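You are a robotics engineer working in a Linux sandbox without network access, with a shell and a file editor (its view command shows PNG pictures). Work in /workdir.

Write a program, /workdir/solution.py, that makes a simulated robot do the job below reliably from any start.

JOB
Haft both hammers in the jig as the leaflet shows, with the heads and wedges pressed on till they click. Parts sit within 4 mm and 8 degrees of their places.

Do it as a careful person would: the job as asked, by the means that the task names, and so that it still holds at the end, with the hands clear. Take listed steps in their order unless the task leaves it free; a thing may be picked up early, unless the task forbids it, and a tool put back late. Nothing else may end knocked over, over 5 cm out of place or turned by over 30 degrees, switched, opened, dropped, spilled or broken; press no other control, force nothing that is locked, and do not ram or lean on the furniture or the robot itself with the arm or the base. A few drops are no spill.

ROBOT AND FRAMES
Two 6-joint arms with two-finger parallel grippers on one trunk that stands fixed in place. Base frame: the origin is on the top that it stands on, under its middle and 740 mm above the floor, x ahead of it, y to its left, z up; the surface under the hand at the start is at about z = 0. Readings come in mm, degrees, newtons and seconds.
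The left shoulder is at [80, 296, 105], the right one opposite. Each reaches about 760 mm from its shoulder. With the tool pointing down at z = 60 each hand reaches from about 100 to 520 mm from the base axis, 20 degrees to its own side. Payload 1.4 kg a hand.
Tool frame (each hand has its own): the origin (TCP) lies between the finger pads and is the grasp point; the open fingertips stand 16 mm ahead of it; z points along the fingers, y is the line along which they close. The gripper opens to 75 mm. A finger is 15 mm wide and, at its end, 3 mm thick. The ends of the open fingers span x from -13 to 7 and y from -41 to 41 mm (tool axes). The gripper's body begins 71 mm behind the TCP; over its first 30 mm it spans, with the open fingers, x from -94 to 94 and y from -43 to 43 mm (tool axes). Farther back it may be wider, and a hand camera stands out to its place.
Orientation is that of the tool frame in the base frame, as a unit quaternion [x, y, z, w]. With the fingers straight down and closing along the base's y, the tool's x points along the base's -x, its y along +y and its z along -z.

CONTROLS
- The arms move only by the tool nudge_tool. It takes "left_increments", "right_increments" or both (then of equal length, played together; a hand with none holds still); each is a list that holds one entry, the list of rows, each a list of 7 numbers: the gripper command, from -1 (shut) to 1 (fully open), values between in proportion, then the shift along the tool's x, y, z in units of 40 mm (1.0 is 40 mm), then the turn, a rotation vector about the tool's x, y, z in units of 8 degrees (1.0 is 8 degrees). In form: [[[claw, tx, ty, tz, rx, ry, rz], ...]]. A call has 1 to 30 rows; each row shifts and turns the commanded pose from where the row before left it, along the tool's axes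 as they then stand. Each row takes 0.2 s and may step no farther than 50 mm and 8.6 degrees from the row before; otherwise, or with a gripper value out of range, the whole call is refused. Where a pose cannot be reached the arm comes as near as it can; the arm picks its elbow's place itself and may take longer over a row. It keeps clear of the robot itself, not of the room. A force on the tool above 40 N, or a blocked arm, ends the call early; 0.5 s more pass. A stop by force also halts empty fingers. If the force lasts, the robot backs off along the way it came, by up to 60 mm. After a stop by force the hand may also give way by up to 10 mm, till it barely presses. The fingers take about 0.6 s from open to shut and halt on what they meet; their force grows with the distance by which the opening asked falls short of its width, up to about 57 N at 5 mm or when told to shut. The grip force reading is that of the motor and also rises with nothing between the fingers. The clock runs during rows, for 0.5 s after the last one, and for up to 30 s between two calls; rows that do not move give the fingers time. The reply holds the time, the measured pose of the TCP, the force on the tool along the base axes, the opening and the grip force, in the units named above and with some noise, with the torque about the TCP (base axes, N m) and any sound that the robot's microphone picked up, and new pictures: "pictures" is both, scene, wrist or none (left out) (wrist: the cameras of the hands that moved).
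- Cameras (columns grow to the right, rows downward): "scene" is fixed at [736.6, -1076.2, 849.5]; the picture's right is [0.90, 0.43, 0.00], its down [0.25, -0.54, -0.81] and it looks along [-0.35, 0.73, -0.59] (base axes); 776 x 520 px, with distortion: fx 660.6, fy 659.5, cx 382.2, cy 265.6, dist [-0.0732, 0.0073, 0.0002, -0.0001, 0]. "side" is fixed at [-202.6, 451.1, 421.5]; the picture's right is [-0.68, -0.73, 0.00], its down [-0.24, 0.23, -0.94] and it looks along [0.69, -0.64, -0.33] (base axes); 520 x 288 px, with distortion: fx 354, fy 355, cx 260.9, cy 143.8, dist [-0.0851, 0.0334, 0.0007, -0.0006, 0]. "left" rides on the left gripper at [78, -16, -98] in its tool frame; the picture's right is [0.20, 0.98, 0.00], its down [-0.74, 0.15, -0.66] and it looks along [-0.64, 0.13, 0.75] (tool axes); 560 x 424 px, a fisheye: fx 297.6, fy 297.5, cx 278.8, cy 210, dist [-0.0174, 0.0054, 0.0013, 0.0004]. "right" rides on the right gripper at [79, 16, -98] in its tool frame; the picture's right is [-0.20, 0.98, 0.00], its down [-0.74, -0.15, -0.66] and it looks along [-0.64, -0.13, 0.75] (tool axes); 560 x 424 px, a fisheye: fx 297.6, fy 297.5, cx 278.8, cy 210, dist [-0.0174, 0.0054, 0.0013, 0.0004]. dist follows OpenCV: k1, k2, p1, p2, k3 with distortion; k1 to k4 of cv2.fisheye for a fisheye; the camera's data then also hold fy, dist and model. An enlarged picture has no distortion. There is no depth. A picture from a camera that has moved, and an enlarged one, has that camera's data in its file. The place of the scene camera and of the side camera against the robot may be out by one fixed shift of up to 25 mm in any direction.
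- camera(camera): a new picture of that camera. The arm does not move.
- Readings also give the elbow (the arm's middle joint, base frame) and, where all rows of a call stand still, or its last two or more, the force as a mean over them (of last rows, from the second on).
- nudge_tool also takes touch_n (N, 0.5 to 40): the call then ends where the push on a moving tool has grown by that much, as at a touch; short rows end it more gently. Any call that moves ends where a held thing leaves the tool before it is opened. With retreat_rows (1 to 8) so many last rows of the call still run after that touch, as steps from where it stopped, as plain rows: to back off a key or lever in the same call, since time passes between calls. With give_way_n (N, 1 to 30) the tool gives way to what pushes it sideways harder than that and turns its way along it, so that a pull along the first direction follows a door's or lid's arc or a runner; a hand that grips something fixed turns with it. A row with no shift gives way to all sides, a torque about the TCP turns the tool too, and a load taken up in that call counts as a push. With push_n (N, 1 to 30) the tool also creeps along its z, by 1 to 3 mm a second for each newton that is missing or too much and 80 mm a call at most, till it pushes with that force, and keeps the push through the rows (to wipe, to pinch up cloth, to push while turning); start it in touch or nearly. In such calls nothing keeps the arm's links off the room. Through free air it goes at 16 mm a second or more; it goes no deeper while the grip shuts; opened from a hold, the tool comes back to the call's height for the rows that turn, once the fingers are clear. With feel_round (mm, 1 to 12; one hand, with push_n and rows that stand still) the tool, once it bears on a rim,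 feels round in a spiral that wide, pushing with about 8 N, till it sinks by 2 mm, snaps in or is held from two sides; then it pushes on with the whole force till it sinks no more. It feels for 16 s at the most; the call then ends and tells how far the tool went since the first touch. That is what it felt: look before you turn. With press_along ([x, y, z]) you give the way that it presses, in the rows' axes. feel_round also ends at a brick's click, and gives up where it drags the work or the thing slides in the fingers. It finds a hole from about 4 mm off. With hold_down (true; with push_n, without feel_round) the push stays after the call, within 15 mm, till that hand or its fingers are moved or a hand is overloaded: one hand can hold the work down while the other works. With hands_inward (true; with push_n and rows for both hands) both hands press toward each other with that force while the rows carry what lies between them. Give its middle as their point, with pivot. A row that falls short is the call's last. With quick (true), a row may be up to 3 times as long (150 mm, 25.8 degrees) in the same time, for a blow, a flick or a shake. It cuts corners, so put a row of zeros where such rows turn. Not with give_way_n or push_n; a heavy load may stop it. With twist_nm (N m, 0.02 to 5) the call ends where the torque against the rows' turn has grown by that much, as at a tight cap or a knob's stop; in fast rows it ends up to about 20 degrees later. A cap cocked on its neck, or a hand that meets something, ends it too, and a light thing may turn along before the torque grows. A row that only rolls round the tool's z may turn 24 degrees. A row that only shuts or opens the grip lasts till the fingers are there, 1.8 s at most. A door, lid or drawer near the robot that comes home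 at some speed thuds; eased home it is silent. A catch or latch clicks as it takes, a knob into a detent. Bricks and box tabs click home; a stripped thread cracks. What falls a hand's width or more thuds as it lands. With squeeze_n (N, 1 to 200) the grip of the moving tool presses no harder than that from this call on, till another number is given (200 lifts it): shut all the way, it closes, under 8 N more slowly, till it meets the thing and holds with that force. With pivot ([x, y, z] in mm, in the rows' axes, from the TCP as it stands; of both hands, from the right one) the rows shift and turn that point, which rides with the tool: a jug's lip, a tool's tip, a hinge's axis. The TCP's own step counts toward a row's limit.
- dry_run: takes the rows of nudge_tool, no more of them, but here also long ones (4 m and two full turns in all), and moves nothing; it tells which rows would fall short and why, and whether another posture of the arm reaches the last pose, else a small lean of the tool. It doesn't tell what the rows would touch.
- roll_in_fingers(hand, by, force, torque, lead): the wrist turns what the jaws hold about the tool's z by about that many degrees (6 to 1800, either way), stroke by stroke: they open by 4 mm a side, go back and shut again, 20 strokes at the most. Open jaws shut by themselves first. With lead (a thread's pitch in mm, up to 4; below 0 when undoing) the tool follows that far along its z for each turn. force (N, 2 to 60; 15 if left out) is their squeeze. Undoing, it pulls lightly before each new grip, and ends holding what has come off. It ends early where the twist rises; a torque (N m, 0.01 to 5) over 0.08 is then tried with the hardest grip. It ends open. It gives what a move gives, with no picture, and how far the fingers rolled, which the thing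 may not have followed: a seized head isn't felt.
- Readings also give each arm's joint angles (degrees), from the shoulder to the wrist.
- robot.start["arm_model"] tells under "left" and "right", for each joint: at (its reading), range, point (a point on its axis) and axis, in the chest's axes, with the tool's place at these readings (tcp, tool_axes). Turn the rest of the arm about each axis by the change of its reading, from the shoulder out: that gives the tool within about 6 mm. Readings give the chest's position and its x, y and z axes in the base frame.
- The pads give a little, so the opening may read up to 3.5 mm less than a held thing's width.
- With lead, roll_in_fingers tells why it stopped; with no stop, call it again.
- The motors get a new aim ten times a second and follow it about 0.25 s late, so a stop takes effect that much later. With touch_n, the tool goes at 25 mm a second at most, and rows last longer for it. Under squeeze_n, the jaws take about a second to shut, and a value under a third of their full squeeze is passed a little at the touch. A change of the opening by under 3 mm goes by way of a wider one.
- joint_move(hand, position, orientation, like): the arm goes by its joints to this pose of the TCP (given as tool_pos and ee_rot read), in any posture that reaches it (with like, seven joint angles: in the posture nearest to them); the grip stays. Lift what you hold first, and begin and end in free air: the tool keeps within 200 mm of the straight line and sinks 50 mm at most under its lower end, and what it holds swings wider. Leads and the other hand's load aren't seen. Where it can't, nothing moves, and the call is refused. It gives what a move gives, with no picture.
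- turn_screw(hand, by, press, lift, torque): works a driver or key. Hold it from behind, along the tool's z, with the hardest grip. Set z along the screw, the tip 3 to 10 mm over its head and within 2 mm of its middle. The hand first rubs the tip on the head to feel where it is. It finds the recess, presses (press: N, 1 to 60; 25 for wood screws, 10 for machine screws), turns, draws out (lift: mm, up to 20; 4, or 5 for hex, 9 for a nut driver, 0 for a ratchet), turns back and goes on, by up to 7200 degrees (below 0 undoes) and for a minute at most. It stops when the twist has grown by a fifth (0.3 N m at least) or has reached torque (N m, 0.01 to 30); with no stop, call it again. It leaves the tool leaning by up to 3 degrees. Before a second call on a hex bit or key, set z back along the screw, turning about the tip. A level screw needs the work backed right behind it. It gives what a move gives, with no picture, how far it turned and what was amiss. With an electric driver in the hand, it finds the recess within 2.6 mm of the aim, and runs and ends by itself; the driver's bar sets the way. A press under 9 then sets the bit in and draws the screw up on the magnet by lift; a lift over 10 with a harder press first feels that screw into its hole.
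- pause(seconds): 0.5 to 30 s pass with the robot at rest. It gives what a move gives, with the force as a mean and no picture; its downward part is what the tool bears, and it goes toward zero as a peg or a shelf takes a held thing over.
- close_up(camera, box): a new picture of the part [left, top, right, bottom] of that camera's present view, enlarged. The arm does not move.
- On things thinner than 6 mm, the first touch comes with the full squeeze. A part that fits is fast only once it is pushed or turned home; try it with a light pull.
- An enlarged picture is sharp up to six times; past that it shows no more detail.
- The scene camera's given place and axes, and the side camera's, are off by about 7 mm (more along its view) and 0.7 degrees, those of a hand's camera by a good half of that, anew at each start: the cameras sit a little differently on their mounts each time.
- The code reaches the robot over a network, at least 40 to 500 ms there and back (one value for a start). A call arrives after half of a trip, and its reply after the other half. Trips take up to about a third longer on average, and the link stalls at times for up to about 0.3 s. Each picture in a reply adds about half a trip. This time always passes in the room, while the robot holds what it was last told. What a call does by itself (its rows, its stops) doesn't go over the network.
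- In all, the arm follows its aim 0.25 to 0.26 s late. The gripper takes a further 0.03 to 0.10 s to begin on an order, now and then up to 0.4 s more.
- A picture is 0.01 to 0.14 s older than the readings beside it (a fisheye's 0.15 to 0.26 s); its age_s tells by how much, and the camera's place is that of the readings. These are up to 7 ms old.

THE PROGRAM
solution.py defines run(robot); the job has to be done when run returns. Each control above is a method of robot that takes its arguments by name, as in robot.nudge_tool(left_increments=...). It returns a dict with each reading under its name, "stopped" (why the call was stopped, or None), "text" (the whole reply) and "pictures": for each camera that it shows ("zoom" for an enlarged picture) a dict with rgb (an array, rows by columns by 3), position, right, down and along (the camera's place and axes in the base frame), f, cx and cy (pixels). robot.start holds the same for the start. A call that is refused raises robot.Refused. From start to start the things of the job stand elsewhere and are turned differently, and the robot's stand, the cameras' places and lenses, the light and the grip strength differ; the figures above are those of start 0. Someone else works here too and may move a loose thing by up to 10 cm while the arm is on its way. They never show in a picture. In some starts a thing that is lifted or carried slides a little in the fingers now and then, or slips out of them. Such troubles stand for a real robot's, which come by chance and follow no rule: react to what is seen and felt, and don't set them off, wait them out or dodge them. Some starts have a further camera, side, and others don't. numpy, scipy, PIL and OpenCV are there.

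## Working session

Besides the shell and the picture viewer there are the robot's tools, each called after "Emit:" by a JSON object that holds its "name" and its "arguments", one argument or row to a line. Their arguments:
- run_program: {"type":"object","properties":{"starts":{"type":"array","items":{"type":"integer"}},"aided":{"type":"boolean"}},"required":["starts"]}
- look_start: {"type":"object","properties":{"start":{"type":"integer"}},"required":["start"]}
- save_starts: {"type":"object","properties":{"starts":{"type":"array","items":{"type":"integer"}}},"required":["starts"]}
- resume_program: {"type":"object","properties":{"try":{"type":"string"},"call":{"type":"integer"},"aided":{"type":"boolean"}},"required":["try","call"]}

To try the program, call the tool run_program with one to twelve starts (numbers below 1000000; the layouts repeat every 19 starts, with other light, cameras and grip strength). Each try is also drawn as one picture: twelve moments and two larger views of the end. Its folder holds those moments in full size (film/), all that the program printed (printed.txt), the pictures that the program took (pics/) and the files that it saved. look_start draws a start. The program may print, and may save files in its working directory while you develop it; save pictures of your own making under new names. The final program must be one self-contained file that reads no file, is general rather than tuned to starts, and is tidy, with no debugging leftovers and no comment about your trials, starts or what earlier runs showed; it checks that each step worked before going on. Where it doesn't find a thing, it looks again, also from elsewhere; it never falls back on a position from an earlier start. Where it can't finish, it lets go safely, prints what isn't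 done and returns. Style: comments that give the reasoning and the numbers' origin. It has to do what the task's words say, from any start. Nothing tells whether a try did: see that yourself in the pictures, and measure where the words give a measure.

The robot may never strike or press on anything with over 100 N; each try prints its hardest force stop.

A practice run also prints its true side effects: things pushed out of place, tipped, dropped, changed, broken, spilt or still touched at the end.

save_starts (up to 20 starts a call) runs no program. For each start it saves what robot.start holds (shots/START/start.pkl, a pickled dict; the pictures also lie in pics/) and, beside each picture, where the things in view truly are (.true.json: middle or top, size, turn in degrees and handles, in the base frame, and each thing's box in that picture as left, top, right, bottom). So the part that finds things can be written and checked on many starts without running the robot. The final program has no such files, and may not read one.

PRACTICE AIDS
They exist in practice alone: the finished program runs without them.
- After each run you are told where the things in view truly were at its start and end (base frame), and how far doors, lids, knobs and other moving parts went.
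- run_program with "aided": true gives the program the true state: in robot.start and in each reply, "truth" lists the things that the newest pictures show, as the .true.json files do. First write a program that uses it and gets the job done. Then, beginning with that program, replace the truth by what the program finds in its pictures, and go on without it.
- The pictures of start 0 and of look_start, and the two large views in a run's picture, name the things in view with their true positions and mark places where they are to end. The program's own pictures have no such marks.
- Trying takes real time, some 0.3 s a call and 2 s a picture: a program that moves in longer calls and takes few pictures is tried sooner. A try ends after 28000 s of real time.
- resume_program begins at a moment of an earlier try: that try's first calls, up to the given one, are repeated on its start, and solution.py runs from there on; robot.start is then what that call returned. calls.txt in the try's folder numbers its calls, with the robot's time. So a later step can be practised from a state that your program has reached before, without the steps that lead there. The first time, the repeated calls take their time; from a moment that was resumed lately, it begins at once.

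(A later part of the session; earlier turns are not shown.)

```bash
cd /workdir && cat src/30_vision.py src/40_belief.py; cat /tmp/yaws.py; cat mkres.py; cat src/00_head.py
```

```text
# ---------------------------------------------------------------------------
# Pictures, and fitting outlines to them
# ---------------------------------------------------------------------------

def soft(x):
    return 1 / (1 + np.exp(-np.clip(x, -30, 30)))


def tints(rgb):
    """Log red over green, log green over blue and log brightness. The first two
    do not change with shadow; the offset of 8 tames the grain in dark pixels."""
    rgb = rgb + np.float32(8)
    return np.stack([np.log(rgb[..., 0] / rgb[..., 1]), np.log(rgb[..., 1] / rgb[..., 2]),
                     np.log(rgb @ np.float32([0.3, 0.5, 0.2]))], -1)


class View:
    """A picture with its camera. Colours are taken relative to the green mat, which
    cancels the light and the camera's cast. Where the mat's tints aren't known yet,
    it is the least red of the large bright areas."""

    def __init__(self, picture, mat=None):
        self.rgb = cv2.GaussianBlur(np.asarray(picture["rgb"], np.float32), (0, 0), 0.7)
        self.size = np.array(self.rgb.shape[1::-1])
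        axes = np.array([picture["right"], picture["down"], picture["along"]], float).T
        self.told = pose(picture["position"], Rotation.from_matrix(axes).as_matrix())
        self.f = np.array([picture["f"], picture.get("fy", picture["f"])], float)
        self.centre = np.array([picture["cx"], picture["cy"]], float)
        self.model, self.dist = picture.get("model"), np.array(picture.get("dist", np.zeros(5)), float)
        every = tints(cv2.resize(self.rgb, None, fx=0.25, fy=0.25, interpolation=cv2.INTER_AREA)).reshape(-1, 3)
        if mat is None:
            bright = every[every[:, 2] > np.percentile(every[:, 2], 85) - 0.75]
            mat = np.median(bright[np.abs(bright[:, 0] - np.percentile(bright[:, 0], 12)) < 0.04], axis=0)
        green = every[(norm(every[:, :2] - mat[:2]) < 0.07) & (every[:, 2] > mat[2] - 0.9)]
        self.mat = mat if len(green) < 0.1 * len(every) else np.append(mat[:2], np.percentile(green[:, 2], 65))

    def project(self, points):
        """Pixels of points given in the camera's frame."""
        xy, z, k = points[..., :2], points[..., 2:], self.dist
        if self.model == "fisheye":
            r = np.maximum(norm(xy)[..., None], 1e-9)
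            t = np.arctan2(r, z)
            return self.centre + self.f * xy / r * t * np.polyval([k[3], k[2], k[1], k[0], 1], t * t)
        xy = np.where(z > 1, xy / np.maximum(z, 1), 1e3)
        r2 = np.minimum((xy * xy).sum(-1, keepdims=True), 1.5)
        return self.centre + self.f * xy * (1 + k[0] * r2 + k[1] * r2 * r2)

    def covers(self, pixels, border=3):
        inside = ((pixels >= border) & (pixels <= self.size - 1 - border)).all(-1)
        return inside & (norm(pixels - self.centre) < 305) if self.model == "fisheye" else inside

    def colours(self, pixels):
        flat = np.float32(pixels).reshape(-1, 2)
        rows = np.resize(flat, (-(-len(flat) // 512), 512, 2))
        rgb = cv2.remap(self.rgb, rows, None, cv2.INTER_LINEAR, borderMode=cv2.BORDER_REPLICATE)
        return rgb.reshape(-1, 3)[:len(flat)].reshape(*pixels.shape[:-1], 3)

    def likeness(self, rgb):
        """How much colours look like wood, steel and a hole, 0 to 1. Against the mat, greys read
        about +0.27 red and -0.2 yellow, the woods over +0.5 red; the blackened steel is
        under half as bright even on its lit side."""
        red, yellow, light = np.moveaxis(tints(rgb) - self.mat, -1, 0)
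        wood = soft((red + 0.5 * yellow - 0.38) / 0.05)
        not_green = soft((red - yellow - 0.17) / 0.04)
        steel = (1 - wood) * np.maximum(not_green * soft((-0.3 - light) / 0.08), soft((-1.0 - light) / 0.08))
        return np.stack([wood, steel, soft(-light / 0.4)], -1)

    def mask(self, material):
        """How much each pixel looks like a material. A small shiny thing may have any colour,
        but stands out from its surroundings."""
        if material != SHINY:
            return self.likeness(self.rgb)[..., material]
        ground = cv2.medianBlur(np.uint8(self.rgb), 31)
        return soft((norm((tints(self.rgb) - tints(ground)) * [1, 1, 0.5]) - 0.15) / 0.03)


class Edges:
    """What a picture shows across the outline that a solid would have at the pose T (in
    the camera's frame): for each bit of the outline, how strong a fitting edge is at each
    pixel's distance along its normal, up to reach. Screens are what may stand in the way:
    (solid, its pose in the camera's frame, a margin)."""

    def __init__(self, view, solid, T, reach, screens, most=260):
        eye = inv(T)[:3, 3]
        chosen, normals = solid.outline(eye)
        points = solid.points[chosen]
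        pixels = view.project(apply(T, points))
        keep = np.flatnonzero(view.covers(pixels))
        cell = 3.0      # pixels: edges nearer than this to each other would tell the same twice
        while True:
            cells = np.floor(pixels[keep] / cell) @ [1, 4096] + 0.1 * solid.material[chosen[keep]]
            keep = keep[np.unique(cells, return_index=True)[1]]
            if len(keep) <= most:
                break
            cell *= 1.4
        # Marks stay in view when they are flush with something. Black before black shows no edge,
        # so for steel the line of sight has to be clear beyond the outline as well.
        lifted = points + 0.4 * normals + 0.8 * unit(eye - points) + 2 * solid.left[chosen] * solid.is_mark[chosen, None]
        beyond = np.where(solid.material[chosen, None] == STEEL, eye + 2 * (points + normals - eye), lifted)
        for other, place, margin in [(solid, T, 0.0), *screens]:
            into = inv(place) @ T
            keep = keep[~other.hides(inv(place)[:3, 3], apply(into, lifted[keep]), margin, apply(into, beyond[keep]))]
        self.count, self.reach = len(keep), reach
        if not self.count:
            return
        self.points, self.normals, self.pixels = points[keep], normals[keep], pixels[keep]
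        self.material = solid.material[chosen[keep]]
        across = view.project(apply(T, self.points + 0.1 * self.normals)) - self.pixels
        self.scale = norm(across) / 0.1       # pixels per mm
        self.lever = np.c_[self.normals, np.radians(np.cross(self.points, self.normals))] * self.scale[:, None]
        across = unit(across)
        line = self.pixels[:, None] + np.arange(-reach - 2, reach + 3.0)[:, None] * across[:, None]
        aside = across[:, None, ::-1] * [1.2, -1.2]
        rgb = (view.colours(line - aside) + view.colours(line) + view.colours(line + aside)) / 3
        like = view.likeness(rgb)[np.arange(self.count), :, np.minimum(self.material, HOLE)]
        drop = np.clip(like[:, :-4] - like[:, 4:], 0, 1)
        fits = np.where(self.material[:, None] == HOLE, np.minimum(8 * drop, 1), 0.3 * like[:, :-4] + 0.7 * drop)
        fits[self.material > HOLE] = 0.4        # a mirror may have any colour, and so may what shows through a cut
        self.slope = norm(rgb[:, 3:-1] - rgb[:, 1:-3]) / 2 * view.covers(line[:, 2:-2], 1)
        self.strength = fits * self.slope / (self.slope + 5)

    def peaks(self):
        """The four best edges on each normal: offsets to a fraction of a pixel, strengths."""
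        s, row = self.slope, np.arange(self.count)[:, None]
        top = (s[:, 1:-1] > s[:, :-2]) & (s[:, 1:-1] >= s[:, 2:])
        strength = np.where(top, self.strength[:, 1:-1], 0)
        best = np.argsort(-strength, axis=1)[:, :4]
        before, at, after = s[row, best], s[row, best + 1], s[row, best + 2]
        fraction = 0.5 * (after - before) / np.maximum(2 * at - before - after, 1e-6)
        return best + 1 - self.reach + np.clip(fraction, -0.5, 0.5), strength[row, best]


class Fit:
    """Finds the step x from an expected pose T (in the camera's frame; prior is the
    covariance of x) that lays a solid's outline on a picture's edges. share is then the
    part of the visible outline that lies on an edge, and found counts those bits."""

    def __init__(self, view, solid, T, prior, screens=(), seed=0):
        self.view, self.solid, self.T, self.prior, self.screens = view, solid, T, prior, screens
        self.x, self.cov, self.searched = np.zeros(6), prior, False
        self.share, self.found, self.marks = 0.0, 0, 0
        if self.measure(1).count < 8:
            return
        doubt = np.sqrt(np.percentile((self.edges.lever @ prior * self.edges.lever).sum(1), 80))     # pixels
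        last = max(0.8, 0.12 * np.median(self.edges.scale))      # the shapes are good to a tenth of a mm or two
        if doubt > 3 * last:
            self.search(int(min(3 * doubt + 4, 90)), seed)
        for width in np.geomspace(np.clip(doubt, 2 * last, 6 * last), last, 4):
            self.refine(width, last)

    def measure(self, reach):
        self.edges = Edges(self.view, self.solid, self.T @ step(self.x), reach, self.screens)
        return self.edges

    def rates(self):
        """How many pixels each bit of the outline moves outward for each part of x."""
        return self.edges.lever @ carry(turn(*self.x[3:]))

    def search(self, reach, seed, rounds=6, tries=500):
        """A wide search for a first hold: draws of x are scored by the edge strength
        under their outlines, and the draws close in on the best ones."""
        random, cov, self.searched = np.random.default_rng(seed), self.prior * 1.5, True
        for _ in range(rounds):
            if self.measure(reach).count < 8:
                return
            draws = random.standard_normal((tries, 6)) @ np.linalg.cholesky(cov).T
            moved = draws @ self.rates().T
            blur = float(np.clip(0.2 * moved.std(), 1.0, 12))
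            field = np.pad(cv2.GaussianBlur(self.edges.strength, (0, 1), blur, sigmaY=1e-3), ((0, 0), (1, 1)))
            index = np.clip(np.rint(moved + reach + 1), 0, field.shape[1] - 1).astype(int)
            total = self.x + draws
            score = field[np.arange(len(field)), index].mean(1)
            score *= np.exp(-0.01 * (total @ np.linalg.inv(self.prior) * total).sum(1))
            best = draws[np.argsort(-score)[:tries // 20]]
            self.x = self.x + best[:6].mean(0)
            cov = np.cov(best.T) + 0.08 * cov

    def refine(self, width, last):
        """Least squares to the nearest strong edges within a band (pixels)."""
        self.share, self.found = 0.0, 0
        if self.measure(int(3 * width + 3)).count < 8:
            return
        rates, (offsets, strengths) = self.rates(), self.edges.peaks()
        dx, row, pull = np.zeros(6), np.arange(len(rates)), np.linalg.inv(self.prior)
        for _ in range(4):
            trust = strengths * np.exp(-0.5 * ((offsets - (rates @ dx)[:, None]) / (1.5 * width)) ** 2)
            best = trust.argmax(1)
            # Neighbouring bits share their errors, so each counts as if twice as vague.
            weight = trust[row, best] / max(width, 2 * last) ** 2
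            self.cov = np.linalg.inv(rates.T @ (weight[:, None] * rates) + pull)
            dx = self.cov @ (rates.T @ (weight * offsets[row, best]) - pull @ self.x)
        self.x = self.x + dx
        near = max(2 * width, 0.4 * np.median(self.edges.scale))
        self.hits = (strengths[row, best] > 0.1) & (np.abs(offsets[row, best] - rates @ dx) < near)
        faint = np.isin(self.edges.material, (HOLE, POLISH, CUT))      # these often show no edge at all
        self.found, self.marks = self.hits.sum(), (self.hits & faint).sum()
        self.share = self.found / np.where(self.hits | ~faint, 1, 0.4).sum()

    def own(self):
        """How many of the hits cannot be the outline of something black that lies behind."""
        inside = apply(self.T @ step(self.x), (self.edges.points - 4 * self.edges.normals)[self.hits])
        for other, place, margin in self.screens:
            back = inv(place)
            inside = inside[~other.hides(back[:3, 3], apply(back, inside), margin, apply(back, 2 * inside))]
        return len(inside)

    def merit(self):
        """The hits less the misses."""
        return self.found * (2 - 1 / self.share) if self.found else -np.inf


# ---------------------------------------------------------------------------
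# What is known, and how well
# ---------------------------------------------------------------------------

def spread(sizes, frame=None):
    """The covariance of a pose's error from six standard deviations. These hold in its own
    axes, or in those of another frame, in which the pose is then given."""
    A = np.diag(np.asarray(sizes, float)) if frame is None else carry(frame) * sizes
    return A @ A.T


class Belief:
    """Everything that is known only roughly, as one Kalman filter: the joints' errors,
    the cameras' mountings and the things' poses. Each unknown is six numbers. Since their
    errors are kept together, two things seen in one picture are known against each other
    far better than either is known in the room."""

    def __init__(self):
        self.slots, self.anchors, self.used = {}, {}, set()
        self.x, self.cov = np.zeros(0), np.zeros((0, 0))

    def __getitem__(self, name):
        self.used.add(name)
        x, anchor = self.x[self.slots[name]], self.anchors[name]
        return x.copy() if anchor is None else anchor @ step(x)

    def rates(self, f):
        """The pose that f() works out from the unknowns, and its derivative by them."""
        self.used = set()
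        T, J = f(), np.zeros((6, len(self.x)))
        for slot in [self.slots[name] for name in self.used]:
            for i in range(slot.start, slot.stop):
                self.x[i] += 0.01
                D = inv(T) @ f()
                self.x[i] -= 0.01
                J[:, i] = 100 * np.r_[D[:3, 3], np.degrees(D[[2, 0, 1], [1, 2, 0]] - D[[1, 2, 0], [2, 0, 1]]) / 2]
        return T, J

    def doubt(self, f):
        """The standard deviations of the pose f()."""
        J = self.rates(f)[1]
        return np.sqrt(np.diag(J @ self.cov @ J.T))

    def set(self, name, value, error):
        """Starts an unknown anew: as a pose, as a function of the others that gives a pose,
        or (None) as six plain numbers about zero."""
        if name not in self.slots:
            self.slots[name] = slice(len(self.x), len(self.x) + 6)
            self.x, self.cov = np.pad(self.x, (0, 6)), np.pad(self.cov, (0, 6))
        anchor, J = self.rates(value) if callable(value) else (value, np.zeros((6, len(self.x))))
        slot, shared = self.slots[name], J @ self.cov
        own = shared @ J.T + error
        self.cov[slot], self.cov[:, slot] = shared, shared.T
        self.cov[slot, slot], self.x[slot], self.anchors[name] = own, 0, anchor

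    def loosen(self, name, error):
        self.cov[self.slots[name], self.slots[name]] += error

    def fade(self, name, keep, error):
        """Lets an unknown that wanders about zero forget all but a share of its past."""
        slot = self.slots[name]
        self.x[slot] *= keep
        self.cov[slot] *= keep
        self.cov[:, slot] *= keep
        self.loosen(name, (1 - keep ** 2) * error)

    def learn(self, f, fit, error):
        """Takes in a fit of the pose f(). error is what no fit can get below."""
        weight = np.linalg.inv(fit.cov) - np.linalg.inv(fit.prior)
        blunt = np.linalg.inv(np.eye(6) + weight @ error)
        weight, pull = blunt @ weight, blunt @ np.linalg.solve(fit.cov, fit.x)
        before = self.x.copy()
        for _ in range(2):      # once more from the new estimate, as turns of some degrees aren't linear
            T, J = self.rates(f)
            now = gap(fit.T, T)
            J = np.linalg.solve(carry(turn(*now[3:])), J)
            gain = self.cov @ J.T @ np.linalg.inv(np.eye(6) + weight @ J @ self.cov @ J.T)
            self.x = before + gain @ (pull - weight @ (now + J @ (before - self.x)))
        self.cov = self.cov - gain @ weight @ J @ self.cov
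        self.cov = (self.cov + self.cov.T) / 2
import re,glob,sys
def w(a): return (a+45)%90-45
for path in sorted(sum([glob.glob(f'runs/{r}_start*/log.txt') for r in sys.argv[1:]],[])):
    jig=None; last={}; out=[]; step=None
    for l in open(path):
        m=re.search(r'see \w+ (.+?) True .*true yaw (\S+) tilt (\S+) yaw (\S+) tilt (\S+)',l)
        if m:
            if m[1]=='jig' and jig is None: jig=float(m[2])
            last[m[1]]=(float(m[2]),float(m[4]),float(m[3]))
            if m[1]=='jig': jb=float(m[4])
        def f(n): 
            t,b,ti=last.get(n,(float('nan'),)*3); return f"{w(t-jig):+.0f}({w(b-jb):+.0f})"
        m=re.search(r'>> (lower|check) (\w+ (?:pein )?\w+)',l)
        if m and jig is not None:
            n=m[2]; ham='hickory' if n.split()[0] in('hickory','ball','narrow') else 'ash'
            if m[1]=='lower': out.append((ham,n.split()[-1][0].upper()+' '+f(n)+('' if 'shaft' in n else 's'+f(ham+' shaft'))))
        m=re.search(r'CHECKED (\w+ (?:pein )?\w+)',l)
        if m:
            n=m[1]; ham='hickory' if n.split()[0] in('hickory','ball','narrow') else 'ash'
            out.append((ham,'->'+f(n)+('' if 'shaft' in n else 's'+f(ham+' shaft'))+' |'))
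    for h in('hickory','ash'): print(path.split('/')[1][:12].ljust(12),jig,h[:3],' '.join(t for k,t in out if k==h)[:170])
"""python3 mkres.py run tag body.py -> dev solution that restores the checkpoint (embedded) and runs body(job)"""
import sys,base64,re,subprocess,zlib
run,tag,body=sys.argv[1:4]
n=re.search(f'CHECKPOINT {tag} call (\\d+)',open(f'runs/{run}/log.txt').read())[1]
blob=base64.b64encode(zlib.compress(open(f'runs/{run}/ck_{tag}.pkl','rb').read()))
open('/tmp/drv.py','w').write(open(body).read()+f'''
def run(robot):
    import base64,zlib
    open('ck_in.bin','wb').write(zlib.decompress(base64.b64decode({blob!r})))
    job=restore('ck_in.bin',Spy(robot,{n}))
    try: body(job)
    except Exception: log(_tb.format_exc()); print(_tb.format_exc()[-200:])
''')
subprocess.run(['python3','build.py','/tmp/drv.py']); print(run,'call',n)
"""Haft two hammers in the jig: shafts, then heads, then wedges, as the leaflet shows."""

import collections
import contextlib
import itertools
import re

import cv2
import numpy as np
from scipy.spatial import ConvexHull
from scipy.spatial.transform import Rotation
```

```bash
cd /workdir && cat d0.py rec.py /tmp/sy2.py /tmp/own.py; cat src/25_things.py
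```

```text
"""recorded fits: for f in fits(runs...): f['view'](), f['screens']"""
import sys; sys.path.insert(0,'/workdir')
from lib import *
import pickle,glob,functools
def _stream(path):
    with open(path,'rb') as f:
        while True:
            try: yield pickle.load(f)
            except (EOFError,pickle.UnpicklingError): return
def mkview(pic):
    d,mat=pic; rgb=cv2.imdecode(d['jpg'],1)
    return View(dict(d,rgb=rgb),mat)
def fits(pattern='015_*'):
    for path in sorted(glob.glob(f'/workdir/runs/{pattern}/fits.pkl')):
        pics={}
        for e in _stream(path):
            if e[0]=='pic': pics[e[1]]=(e[2],(e[3],e[4]))
            else:
                f=e[1]; n=max(k for k in pics if k<=f['n']); f['camera'],f['pic']=pics[n]; f['run']=path.split('/')[-2]; yield f
def screens(f):
    S={**SHAPES,1:FINGERS[1],-1:FINGERS[-1],'palm':PALM}
    return [(Balls(k) if isinstance(k,np.ndarray) else S[k],T,m) for k,T,m in f['screens']]
def draw(view,fit,tag=''):
    im=np.ascontiguousarray(view.rgb[...,::-1].clip(0,255).astype(np.uint8)); e=fit.edges
    if e.count and hasattr(fit,'hits') and len(fit.hits)==e.count:
        for u,ok in zip(e.pixels,fit.hits): cv2.circle(im,tuple((u*8).round().astype(int)),8,(255,255,0) if ok else (0,0,255),-1,cv2.LINE_AA,3)
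    cv2.putText(im,f'{tag} {fit.share:.2f}',(4,im.shape[0]-8),0,.45,(0,255,255),1); return im
import sys; sys.path.insert(0,'/workdir')
from rec import *
import pickle
rows=pickle.load(open('/tmp/shaftfits.pkl','rb'))
def w(a): return (a+90)%180-90
out=[];seen=set()
for f in rows:
    if (f['run'],f['n'],f['name']) in seen: continue
    seen.add((f['run'],f['n'],f['name']))
    v=mkview(f['pic']); T=f['T']@step(f['x']); W=f['cam']@T
    T=T@turn(z=w(f['truth']['yaw']-heading(W[:3,0])))
    fit=Fit(v,SHAPES[f['name']],T,f['prior']+spread([0,0,0,0,0,3]),screens(f))
    if fit.found<20: continue
    holes=(fit.hits&(fit.edges.material==CUT)).sum(); nh=(fit.edges.material==CUT).sum()
    eye=inv(T)[:3,3]; L=HAMMER_OF[f['name']].length
    out.append((f['run'],f['n'],f['name'][:3],f['camera'],f['held'],fit.x[5],np.sqrt(fit.cov[5,5]),holes,nh,fit.found,np.median(fit.edges.scale),heading(eye),eye[2]-L,np.ptp(fit.edges.points[:,2])))
pickle.dump(out,open('/tmp/sy2.pkl','wb'))

for k in('hic','ash'):
  for r in out:
    if r[2]==k and r[8]>=8 and r[10]>4: print('%s %3d %s %5s %d err %+5.1f sd %.1f holes %2d/%2d found %3d scale %.1f az %4.0f up %4.0f span %3.0f'%r)
import collections
G=collections.defaultdict(list)
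for r in out: G[(r[2],r[3]=='scene',r[4],min(r[7]//8,3),r[10]>4)].append((r[5],r[6]))
for k in sorted(G): a=np.array(G[k]); print(k,len(a),'rms %.1f max %.1f sd %.1f'%(np.sqrt((a[:,0]**2).mean()),abs(a[:,0]).max(),a[:,1].mean()))
import sys; sys.path.insert(0,'/workdir')
from rec import *
good=[];bad=[]
for pat in sys.argv[1:]:
  for f in fits(pat):
    if f['by']!='choose' or 'head' not in f['name'] or f['share']<0.72 or f['found']<40 or not f['truth']: continue
    T=f['T']@step(f['x']); c=apply(f['cam']@T,SHAPES[f['name']].middle)
    fit=Fit(mkview(f['pic']),SHAPES[f['name']],T,spread([.2]*6),screens(f))
    if fit.found==0: continue
    (good if norm(c-f['truth']['centre'])<30 else bad).append((fit.own(),int(fit.found),round(f['share'],2),f['run'][-2:],f['camera'][0]))
print(len(good),'good lowest',sorted(good)[:8]); print(len(bad),'bad highest',sorted(bad)[::-1][:14])


# All sizes below were measured on enlarged pictures. Each part's frame has the axes
# that it has in the finished job: x along the jig, y toward the leaflet, z up.

JIG_TOP, SOCKET_FLOOR, SLOT_DEPTH = 74.0, 14.0, 12.0
RACK_TOP, RACK_FLOOR, WEDGE_LENGTH = 21.0, 10.0, 26.0


def rim(a, b, x, z):
    """The mouth of an oval hole in a face that looks up (z above zero) or down."""
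    return np.c_[oval(a, b) + [x, 0], np.full(32, z)], (0, 0, np.sign(z)), HOLE


def shaft_shape(length, a, b, shoulder, tenon):
    """From the butt, at the origin, by way of the neck to the shoulder and the tenon."""
    profile = [(0, .9), (.008, 1), (.3, 1), (.4, .94), (.5, .89), (.6, .81), (.7, .72),
               (.8, .69), (.9, .74), (.96, .83), (1, .86)]
    rings = [(at * shoulder, oval(a * k, b * k)) for at, k in profile]
    slot, side = 1.85, tenon[1] - 0.2       # the slot is cut right through the tenon
    marks = [(stack([(length, outline)])[0], UP, kind) for outline, kind in ((oval(*tenon), WOOD), (oblong(slot, side), HOLE))]
    marks += [(np.insert(oblong(slot, SLOT_DEPTH / 2) + [0, length - SLOT_DEPTH / 2], 1, y, axis=1), (0, np.sign(y), 0), CUT)
              for y in (-side, side)]
    return Solid([(stack(rings + [(shoulder + 0.01, oval(*tenon)), (length, oval(*tenon))]), WOOD)], marks, pitch=2.0)


def turned(profile):
    """A round body along x from (x, radius) pairs."""
    return stack([(x, oval(r, r)) for x, r in profile], 0)


def head_shape(black, face, eye, height, gloss=0.0):
    """Black bodies and a polished striking face. Where these meet, either may look the darker."""
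    solid = Solid([(rings, STEEL) for rings in black] + [(face, POLISH)],
                  [rim(*eye, 0, z) for z in (-height / 2, height / 2)], gloss=gloss)
    solid.material[solid.points[:, 0] < face[..., 0].max() + 0.01] = POLISH
    return solid


def ball_pein_shape():
    ball = [(32.1 + 10.9 * np.sin(t), 10.9 * np.cos(t)) for t in np.radians(np.linspace(-46, 80, 10))]
    black = [stack([(z, oblong(16.9, 10.9, 3.8)) for z in (-12, 12)]), turned([(16.9, 8.8), (21, 6.9)] + ball),
             turned([(-37, 11.5), (-26.7, 11.5), (-21.4, 8.1), (-16.9, 8.8)])]
    return head_shape(black, turned([(-44.1, 10.1), (-42.3, 11.5), (-37, 11.5)]), (9.5, 6.5), 24)


def cross_pein_shape():
    bar = stack([(x, oblong(13.4, h, 0.8)) for x, h in ((-45.3, 13.45), (28.4, 13.45), (59.4, 2.8), (60.1, 1.9))], 0)
    face = stack([(x, oblong(h, h, 2.2)) for x, h in ((-50.5, 12), (-49.6, 12.8), (-45.3, 12.8))], 0)
    return head_shape([bar], face, (11.8, 7.9), 27, gloss=0.15)


def wedge_shape(width):
    """A plate 4 mm thick that tapers to its thin end, at the origin."""
    return Solid([(stack([(z, oblong(half, width / 2)) for z, half in ((0, 0.4), (10, 2), (WEDGE_LENGTH, 2))]), SHINY)], pitch=0.6)


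def finger_shape(side):
    """One finger in the tool's axes, with its pad at y = 0: a plate with a straight
    edge on the camera's side, which widens and thickens toward the hand."""
    sections = [(-71, -98, 27, 4), (-59, -95, 27, 4), (-46, -66, 21.4, 3.8), (-30, -45, 14.7, 1.8),
                (-11, -28.4, 7, 0.5), (14.5, -6.6, 2.5, 0)]
    rings = [(z, np.array([[7, 0], [7, thick], [x, thick], [x, relief]])) for z, x, thick, relief in sections]
    rings.append((16, np.array([[6, 0], [6, 1.9], [-5, 1.9], [-5, 0]])))
    return stack([(z, (ring * [1, side])[::side]) for z, ring in rings])


FINGERS = {side: Solid([(finger_shape(side), STEEL)]) for side in (1, -1)}
OPEN_FINGERS = Solid([(finger_shape(side)[2:] + [0, 37.5 * side, 0], STEEL) for side in (1, -1)])
PALM = Solid([(stack([(z, oblong(52, 44) - [46, 0]) for z in (-95, -71)]), STEEL)])

SHAPES = {
    "jig": Solid([(stack([(z, oblong(112 - d, 52 - d, 1.5)) for z, d in ((0, 1), (1, 0), (13, 0), (14, 1))]), STEEL),
                  (stack([(z, oblong(100, 32, 4)) for z in (14, JIG_TOP)]), WOOD)],
                 [rim(13.6, 10.1, -65, JIG_TOP), rim(16.6, 12.1, 65, JIG_TOP)]),
    "rack": Solid([(stack([(z, oblong(42, 20, 3)) for z in (0, RACK_TOP)]), WOOD)]),
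    "hickory shaft": shaft_shape(250, 13, 9.5, 226, (9, 6)),
    "ash shaft": shaft_shape(275, 16, 11.5, 248, (11, 7.3)),
    "ball pein head": ball_pein_shape(),
    "cross pein head": cross_pein_shape(),
    "narrow wedge": wedge_shape(10),
    "wide wedge": wedge_shape(13),
}

# The leaflet puts the ball pein on the hickory shaft, in the jig's left socket, and the
# cross pein on the ash shaft, in the right one; both striking faces look to the left.
Hammer = collections.namedtuple("Hammer", "shaft head wedge socket length butt head_height head_width slot")
HAMMERS = [Hammer("hickory shaft", "ball pein head", "narrow wedge", -65, 250, (26, 19), 24, 23, -22),
           Hammer("ash shaft", "cross pein head", "wide wedge", 65, 275, (32, 23), 27, 27, 22)]
HAMMER_OF = {name: hammer for hammer in HAMMERS for name in hammer[:3]}
STROKES = {name: stroke for hammer in HAMMERS       # how far each part slides, from the first touch till it is home
           for name, stroke in zip(hammer, (JIG_TOP - SOCKET_FLOOR, hammer.head_height, SLOT_DEPTH))}
WEIGHTS = {"hickory shaft": 0.6, "ash shaft": 0.9, "ball pein head": 2.8, "cross pein head": 4.9,
           "narrow wedge": 0.0, "wide wedge": 0.0, "rack": 0.5}      # newtons, from the arm's sag
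```

```bash
cd /workdir && python3 /tmp/yaws.py 027 028; cat devtools.py
```

```text
027_start51  -135.0 hic S -7(+1) ->+1(+2) | H +0(+0)s+1(+2) ->+0(+0)s+0(+1) | W -3(-0)s+0(-1) ->-3(-1)s+0(-1) |
027_start51  -135.0 ash S -2(-0) ->-2(-2) | H +0(+0)s-2(-1) ->+1(+1)s+0(-1) | W -1(-0)s+0(-0) ->-2(+1)s+0(-0) |
027_start52  -135.0 hic S -3(-0) ->-4(-3) | H -1(-1)s-4(-2) ->+1(+0)s+0(-3) | W -3(-1)s+0(-2) ->-3(-0)s+0(-2) |
027_start52  -135.0 ash S +1(+1) ->+0(+1) | H +0(-0)s+0(+2) ->+0(+0)s+0(+3) | W +0(+1)s+0(+1) ->-1(+1)s+0(+1) |
027_start53  -45.0 hic S -2(+0) ->-2(-3) | H -1(-1)s-2(+0) ->+0(+0)s-3(-1) | W -3(-4)s-3(-4) ->-3(-5)s-2(-4) |
027_start53  -45.0 ash S -6(+0) ->-2(-2) | H +0(+0)s-2(-0) ->+0(-0)s-2(+0) | W -1(-1)s-2(-0) ->+0(-1)s-2(-0) |
027_start54  -135.0 hic S +0(+1) ->-1(-0) | H +1(+0)s-1(+1) ->-1(-1)s-1(+2) | W -1(+0)s-1(-0) ->-1(+0)s-1(-0) |
027_start54  -135.0 ash S -4(-0) ->-4(-2) | H +0(+0)s-4(-2) ->+0(+0)s-4(-2) | W -6(-6)s-3(-5) ->-5(-4)s-2(-5) |
027_start55  -135.0 hic S +3(+0) ->+3(+3) | H +0(-0)s+3(+4) ->+1(+1)s+3(+2) | W +2(+4)s+3(+3) ->+1(+4)s+2(+3) |
027_start55  -135.0 ash S -5(-0) ->-5(-5) | H +0(-0)s-5(-3) ->+0(-0)s-4(-3) | W -5(-4)s-4(-4) ->-6(-6)s-4(-4) |
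027_start56  -45.0 hic S -1(+0) ->-1(-2) | H +0(-2)s-1(+0) ->+3(+3)s-1(-1) | W +0(-1)s-1(-2) ->+1(-2)s+0(-2) |
027_start56  -45.0 ash S -3(-0) ->-3(-2) | H +0(+0)s-3(-1) ->+1(+1)s-2(-1) | W +2(+1)s-2(+0) ->+1(-1)s-2(+0) |
027_start57  -45.0 hic S -1(-0) ->-1(-2) | H +2(+2)s-1(+1) ->-1(-1)s-2(-1) | W +0(-2)s-2(-2) ->-1(-3)s-2(-2) |
027_start57  -45.0 ash S -7(-1) ->-1(-2) | H +0(+0)s-1(+0) ->+1(+1)s+0(+1) | W +2(+1)s+0(+2) ->+3(+1)s+0(+2) |
027_start58  -135.0 hic S -2(+1) ->-4(-2) | H +0(+0)s-4(-2) ->-1(-2)s-3(-3) | W -6(-4)s-3(-5) ->-6(-3)s-3(-5) |
027_start58  -135.0 ash S -1(-0) ->-1(-2) | H +0(-0)s-1(-0) ->-1(-1)s-2(-0) | W -2(-1)s-2(-1) ->-3(-1)s-2(-1) |
027_start59  -45.0 hic S -3(-1) ->-2(-3) | H +0(+0)s-2(+0) ->-2(-3)s-2(+1) | W +1(-1)s-2(-1) ->+0(-3)s-2(-1) |
027_start59  -45.0 ash S -6(+0) ->-4(-4) | H +1(-0)s-4(-2) ->+1(-0)s-4(-2) | W -3(-5)s-4(-4) ->-1(-3)s-4(-4) |
027_start60  -45.0 hic S +0(+0) ->-1(-1) | H +0(-2)s-1(+3) ->+4(+4)s+0(+2) | W +1(-1)s+0(-0) ->+2(-2)s+0(-0) |
027_start60  -45.0 ash S -4(-1) ->-4(-3) | H +0(-0)s-4(-2) ->+1(+1)s-3(-2) | W +0(-0)s-3(+0) ->+0(-1)s-2(+1) |
027_start61  -135.0 hic S +3(+0) ->+2(+3) | H -1(-0)s+2(+2) ->+0(+0)s+2(+1) | W -1(+1)s+2(+0) ->-2(+1)s+2(+0) |
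027_start61  -135.0 ash S +1(-0) ->+1(+1) | H +0(-0)s+1(+2) H +0(+0)s+0(+2) ->+4(+4)s+2(-1) | W +0(+2)s+2(+1) ->+0(+2)s+2(+1) |
027_start62  -45.0 hic S -5(+0) ->-5(-5) | H -1(-1)s-5(-1) ->+0(+0)s-5(-2) | W -3(-5)s-5(-5) ->-3(-5)s-4(-5) |
027_start62  -45.0 ash S -8(-1) ->-3(-3) | H +0(+0)s-3(-2) ->+0(-0)s-3(-1) | W +0(-2)s-3(-1) ->+0(-2)s-3(-1) |
028_start63  -135.0 hic S +0(-0) ->+0(+1) | H +0(+0)s+0(+2) ->-1(-1)s+0(+2) |
028_start63  -135.0 ash S +2(+0) ->+1(+2) |
028_start64  -135.0 hic S -1(+0) ->-2(-1) | H +0(-0)s-2(-0) ->+1(+1)s-1(-2) | W -3(-2)s-1(-3) ->-4(-4)s-1(-3) |
028_start64  -135.0 ash S -1(-1) ->+0(-1) | H +0(-0)s+0(+1) ->+0(-1)s-1(+1) | W -1(-0)s-1(-1) ->-1(+0)s-1(-1) |
028_start65  -45.0 hic S -2(-0) ->-1(-2) | H +2(+2)s-1(+1) ->+0(-0)s+0(+0) | W +0(-2)s+0(-2) ->-1(-2)s+0(-2) |
028_start65  -45.0 ash S -6(+0) ->+2(+1) | H +0(+0)s+2(+3) ->+1(+1)s+3(+4) | W +4(+4)s+3(+4) ->+5(+3)s+3(+4) |
028_start66  -135.0 hic S -2(+0) ->-2(-1) | H +1(+2)s-2(-0) ->+0(-0)s-2(+0) | W -4(-2)s-2(-2) ->-4(-3)s-1(-2) |
028_start66  -135.0 ash S +2(+0) ->+2(+2) | H -1(-1)s+2(+3) ->+0(-0)s+2(+3) | W +1(+2)s+2(+3) ->+1(+4)s+2(+3) |
028_start67  -135.0 hic S -1(+0) ->-2(-0) | H -1(+0)s-1(-1) ->-1(-1)s-1(-3) | W -1(+0)s-1(-1) ->-3(-0)s-1(-1) |
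028_start67  -135.0 ash S -2(+1) ->-3(-2) | H +0(+0)s-3(-2) ->+0(+0)s-4(-2) | W -5(-3)s-4(-4) ->-5(-3)s-4(-4) |
028_start68  -90.0 hic S +1(-0) ->+0(+1) | H +0(-0)s+0(+1) ->+0(-0)s+0(-1) | W -3(-4)s+0(-2) ->-2(-3)s+0(-2) |
028_start68  -90.0 ash S -5(+0) S -6(-6) ->+0(-1) | H +1(+2)s+1(+1) ->-1(-1)s+1(+1) | W +1(-1)s+1(-0) ->+1(+0)s+0(-0) |
028_start69  -45.0 hic S +0(+0) ->-1(-1) | H +0(+0)s-1(+3) ->+0(+0)s-1(+2) | W +1(-1)s-1(-1) ->+1(-2)s-1(-1) |
028_start69  -45.0 ash S -7(+0) ->+1(+1) | H +1(+0)s+1(+2) ->+0(-0)s+2(+3) | W +5(+3)s+2(+3) ->+5(+3)s+2(+3) |
028_start70  -135.0 hic S -5(-1) ->-5(-2) | H +0(+0)s-5(-2) ->-4(-4)s-4(-1) | W -5(-4)s-4(-4) ->-6(-3)s-4(-4) |
028_start70  -135.0 ash S -3(-1) ->-2(-2) | H +0(-0)s-2(+1) ->+0(+0)s-2(+2) | W -2(-0)s-2(-1) ->-3(-2)s-2(-1) |
028_start71  -135.0 hic S -1(+0) ->-2(-0) | H +0(-0)s-2(-0) ->+0(+0)s-1(-1) | W -4(-3)s-1(-3) ->-4(-1)s+0(-3) |
028_start71  -135.0 ash S -2(-0) ->-2(-2) | H -1(-1)s-2(-1) ->+0(+1)s-2(-6) | W -3(-3)s-2(-3) ->-4(-3)s-2(-3) |
028_start72  -45.0 hic S -2(+0) ->-2(-2) | H +0(+0)s-2(-1) ->+0(+0)s-2(-2) | W -1(-3)s-2(-3) ->-1(-4)s-2(-3) |
028_start72  -45.0 ash S -8(-1) ->-5(-5) | H +0(+0)s-5(-3) ->+1(+0)s-3(-3) | W -1(-2)s-3(-1) ->+0(-2)s-3(-1) |
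028_start73  -135.0 hic S +1(+0) ->+0(+1) | H +0(+0)s+0(+2) ->-2(-2)s+0(+2) | W -1(+1)s+0(+0) ->-2(+0)s+0(+0) |
028_start73  -135.0 ash S -3(+0) ->-3(-2) | H +0(+0)s-3(-2) ->+0(+0)s-3(-2) | W -4(-2)s-3(-3) ->-5(-3)s-3(-3) |
028_start74  -135.0 hic S -8(-1) ->-7(-3) | H +0(-0)s-7(-4) ->-2(-2)s-5(-5) | W -6(-4)s-5(-5) ->-7(-4)s-6(-5) |
028_start74  -135.0 ash S -3(-0) ->-3(-2) | H +0(-0)s-3(+0) ->+0(+0)s-2(+0) | W -2(-1)s-2(-1) ->-3(-1)s-1(-1) |
"""appended to solution.py in dev builds: tracing"""
import sys as _sys, time as _t, pickle as _pk, os as _os, traceback as _tb
np.set_printoptions(precision=1,suppress=True,linewidth=220)
_LOG=open('log.txt','w'); _S=dict(n=0,t=0,truth={},depth=0,pic=0)
def log(*a): print(f"[{_S['n']:3d} {_S['t']:5.0f}]",' '*_S['depth']+' '.join(str(x) for x in a),file=_LOG,flush=True)
class Spy:
    def __init__(s,r,n=0): s.r=r; s.start=r.start; s.Refused=r.Refused; _S['n']=n; s.note(r.start)
    def note(s,rep):
        _S['t']=rep.get('time_s',_S['t'])
        for t in rep.get('truth',None) or []: _S['truth'][t['name']]=dict(t,n=_S['n'])
        for p in (rep.get('pictures') or {}).values(): _S['picture']=p
        if 'left_tool_pos' in rep: _S['last']={k:v for k,v in rep.items() if k not in('pictures','arm_model')}
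    def __getattr__(s,k):
        f=getattr(s.r,k)
        def g(**kw):
            try: rep=f(**kw)
            except s.Refused as e: log('REFUSED',k,e); raise
            _S['n']+=1; s.note(rep)
            extra=[l for l in rep['text'].split('\n') if l and not l.startswith(('left_','right_','time_s','chest','left joints','right joints'))]
            if k not in('camera','close_up') and extra: log('TEXT',' | '.join(extra)[:300])
            return rep
        return g
_TN={'jig':'hafting jig','rack':'wedge rack','hickory shaft':'short hickory shaft','ash shaft':'long ash shaft'}
def vs_truth(bench,name):
    t=_S['truth'].get(_TN.get(name,name)); T=bench.place(name); c=apply(T,SHAPES[name].middle)
    s=f"at {c}"
    if t and t['n']>=_S['n']-1: s+=f" err {c-t['centre']} true yaw {t['yaw']} tilt {t['tilt']}"
    return s+f" yaw {heading(T[:3,0]):.1f} tilt {angle_between(T[:3,2],UP):.1f}"
def overlay(cam,fit,tag):
    if getattr(cam,'_ov',(None,))[0] is not cam.view: cam._ov=(cam.view,np.ascontiguousarray(cam.view.rgb[...,::-1].clip(0,255).astype(np.uint8)),_S['n'],[0])
    _,im,n,k=cam._ov
    e=fit.edges
    if e.count and hasattr(fit,'hits') and len(fit.hits)==e.count:
        for u,ok in zip(e.pixels,fit.hits): cv2.circle(im,tuple((u*8).round().astype(int)),8,(255,255,0) if ok else (0,0,255),-1,cv2.LINE_AA,3)
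    k[0]+=1; cv2.putText(im,tag,(4,im.shape[0]-14*k[0]+6),0,.45,(0,255,255),1)
    cv2.imwrite(f'ov_{n:03d}_{cam.name}.jpg',im,[1,88])
def _wrap(cls,name,after=None,before=None):
    f=getattr(cls,name,None)
    if f is None: return
    def g(s,*a,**k):
        if before: before(s,*a,**k)
        r=f(s,*a,**k)
        if after: after(s,r,*a,**k)
        return r
    setattr(cls,name,g)
_KEY={**{id(v):k for k,v in SHAPES.items()},id(FINGERS[1]):1,id(FINGERS[-1]):-1,id(PALM):'palm',id(OPEN_FINGERS):'fingers'}
_REC=open('fits.pkl','wb')
def _fit(s,r,solid,place,*a,**k):
    s.__dict__.setdefault('_fits',[]).append(r); name=_KEY[id(solid)]; t=_S['truth'].get(_TN.get(name,name))
    if s.__dict__.get('_saved') is not s.view:
        s._saved=s.view; _pk.dump(('pic',_S['n'],s.name,dict({k:v for k,v in _S['picture'].items() if k!='rgb'},jpg=cv2.imencode('.jpg',np.asarray(_S['picture']['rgb'],np.uint8),[1,95,cv2.IMWRITE_JPEG_SAMPLING_FACTOR,cv2.IMWRITE_JPEG_SAMPLING_FACTOR_444])[1]),s.view.mat),_REC)
    _pk.dump(('fit',dict(n=_S['n'],name=name,by=_sys._getframe(2).f_code.co_name,T=r.T,prior=r.prior,floor=r.floor,x=r.x,share=r.share,found=r.found,cam=s.pose(),truth=t if t and t['n']>=_S['n']-1 else None,held=any(a.held==name for a in s.bench.arms),
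        screens=[(_KEY.get(id(o)) or o.balls,T,m) for o,T,m in r.screens])),_REC); _REC.flush()
_wrap(Camera,'fit',_fit)
def _clear(s,*a,**k): s._fits=[]
def _see(s,r,name,*a,**k):
    f=max(s._fits,key=lambda f:f.share); overlay(s,f,f'{name} {r} {f.share:.2f}')
    log('see',s.name,name,r,[f'{f.share:.2f}/{f.edges.count}' for f in s._fits],'x',f.x,vs_truth(s.bench,name) if r else '')
_wrap(Camera,'see',_see,_clear)
def _choose(s,r,guesses,*a,**k):
    if not guesses: return log('choose: no guesses')
    f=max(s._fits,key=lambda f:f.share*(f.found>=40)); overlay(s,f,f'{r} {f.share:.2f}')
    log('choose',s.name,r,' '.join(f'{g[0][:4]}{f.share:.2f}/{f.edges.count}' for g,f in zip(guesses,s._fits)),vs_truth(s.bench,r) if r else guesses[0][1][:2,3])
_wrap(Camera,'choose',_choose,_clear)
_wrap(Camera,'see_fingers',lambda s,r:log('fingers',s.name,r,f'{s._fits[-1].share:.2f}',s._fits[-1].x,s.mat),_clear)
def _st(s): 
    L=_S['last']; return f"dq {s.q-s.goal} F {L[s.hand+'_ft_force']} w {s.width}"
def _settle(s,r,T,point=(0,0,0),*a,**k): log('settle',r,'miss',apply(s.tool(),point)-apply(T,point),rotvec(s.tool()@inv(T)),'trim',s.trim,'calls',_S['n']-s._n0)
def _n0(s,*a,**k): s._n0=_S['n']
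_wrap(Arm,'settle',_settle,_n0)
_wrap(Arm,'straight',lambda s,r,T,*a,**k:log('straight',T[:3,3],k.get('push',''),'miss',s.tool()[:3,3]-T[:3,3],_st(s)))
def _follow(s,r,path,pace=40,push=0,point=(0,0,0),**k):
    if np.any(push) or pace==10 and len(path)==5 and not k.get('point'): log('push',np.round(push,1),'at',apply(s.tool(),point),'off',apply(s.tool(),point)-apply(s.tool(s.goal),point),_st(s))
_wrap(Arm,'follow',_follow)
_wrap(Job,'lower',lambda s,r,name,*a,**k:log('short',s.miss(name)))
_wrap(Job,'check',lambda s,r,name,*a,**k:log('CHECKED',name,s.miss(name)))
_wrap(Arm,'grip',lambda s,r,*a,**k:log('grip',a,s.width,_S['last'][s.hand+'_finger_force']))
_wrap(Bench,'travel',lambda s,r,arm,goal,*a,**k:log('travel',arm.hand,goal.round(),_st(arm)))
def _trace(name):
    f=getattr(Job,name)
    def g(s,*a,**k):
        log('>>',name,*[x if isinstance(x,str) or isinstance(x,list) and x and isinstance(x[0],str) else x.shaft if isinstance(x,Hammer) else '' for x in a],f'cpu {_t.process_time():.0f}'); _S['depth']+=1
        try: return f(s,*a,**k)
        except Trouble as e:
            if not getattr(e,'seen',0): log('TROUBLE',e); e.seen=1
            raise
        finally: _S['depth']-=1
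    setattr(Job,name,g)
for _n,_f in list({**vars(Hands),**vars(Job)}.items()):
    if callable(_f) and not _n.startswith('_') and _n not in('go','look_at','seat','room_to_take','free_spots','watch','look_in_hand','miss','is_in','leading_point','over','work_with','confirm','let_go','do','with_either_arm'): _trace(_n)
def checkpoint(job,tag):
    r=job.bench.robot; hs=[job.bench]
    for h in hs: h.robot=None
    for c in [*job.cameras.values(),job.scene]: c.__dict__.pop('_fits',None); c.__dict__.pop('_ov',None); c.__dict__.pop('_saved',None)
    def flat(o):
        if isinstance(o,(Job,Bench,Arm,Camera,Belief,View)): return (_mk,(type(o).__name__,),o.__dict__)
        if isinstance(o,Hammer): return NotImplemented
        return NotImplemented
    class P(_pk.Pickler):
        def persistent_id(s,o): return o.__name__ if isinstance(o,type) and o in (Job,Bench,Arm,Camera,Belief,View) else None
    views={c:(c.view,c.wide.rgb) for c in [*job.cameras.values(),job.scene]}
    for c in views: c.view=None; c.wide.rgb=None
    P(open(f'ck_{tag}.pkl','wb')).dump(job); log('CHECKPOINT',tag,'call',_S['n'])
    for c,(v,rgb) in views.items(): c.view=v; c.wide.rgb=rgb
    for h in hs: h.robot=r
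def restore(path,robot):
    class U(_pk.Unpickler):
        def persistent_load(s,n): return globals()[n]
    job=U(open(path,'rb')).load()
    job.bench.robot=robot
    return job

def _ck(s,step,name): checkpoint(s,name.split()[0]+name.split()[-1])
_wrap(Job,'insist',None,_ck)
def _ckr(s,name,*a): checkpoint(s,'rec%d'%_S['n'])
_wrap(Job,'recover',None,_ckr)
_run=run
def run(robot):
    try: _run(Spy(robot))
    except Exception: log(_tb.format_exc()); print(_tb.format_exc()[-200:])
```

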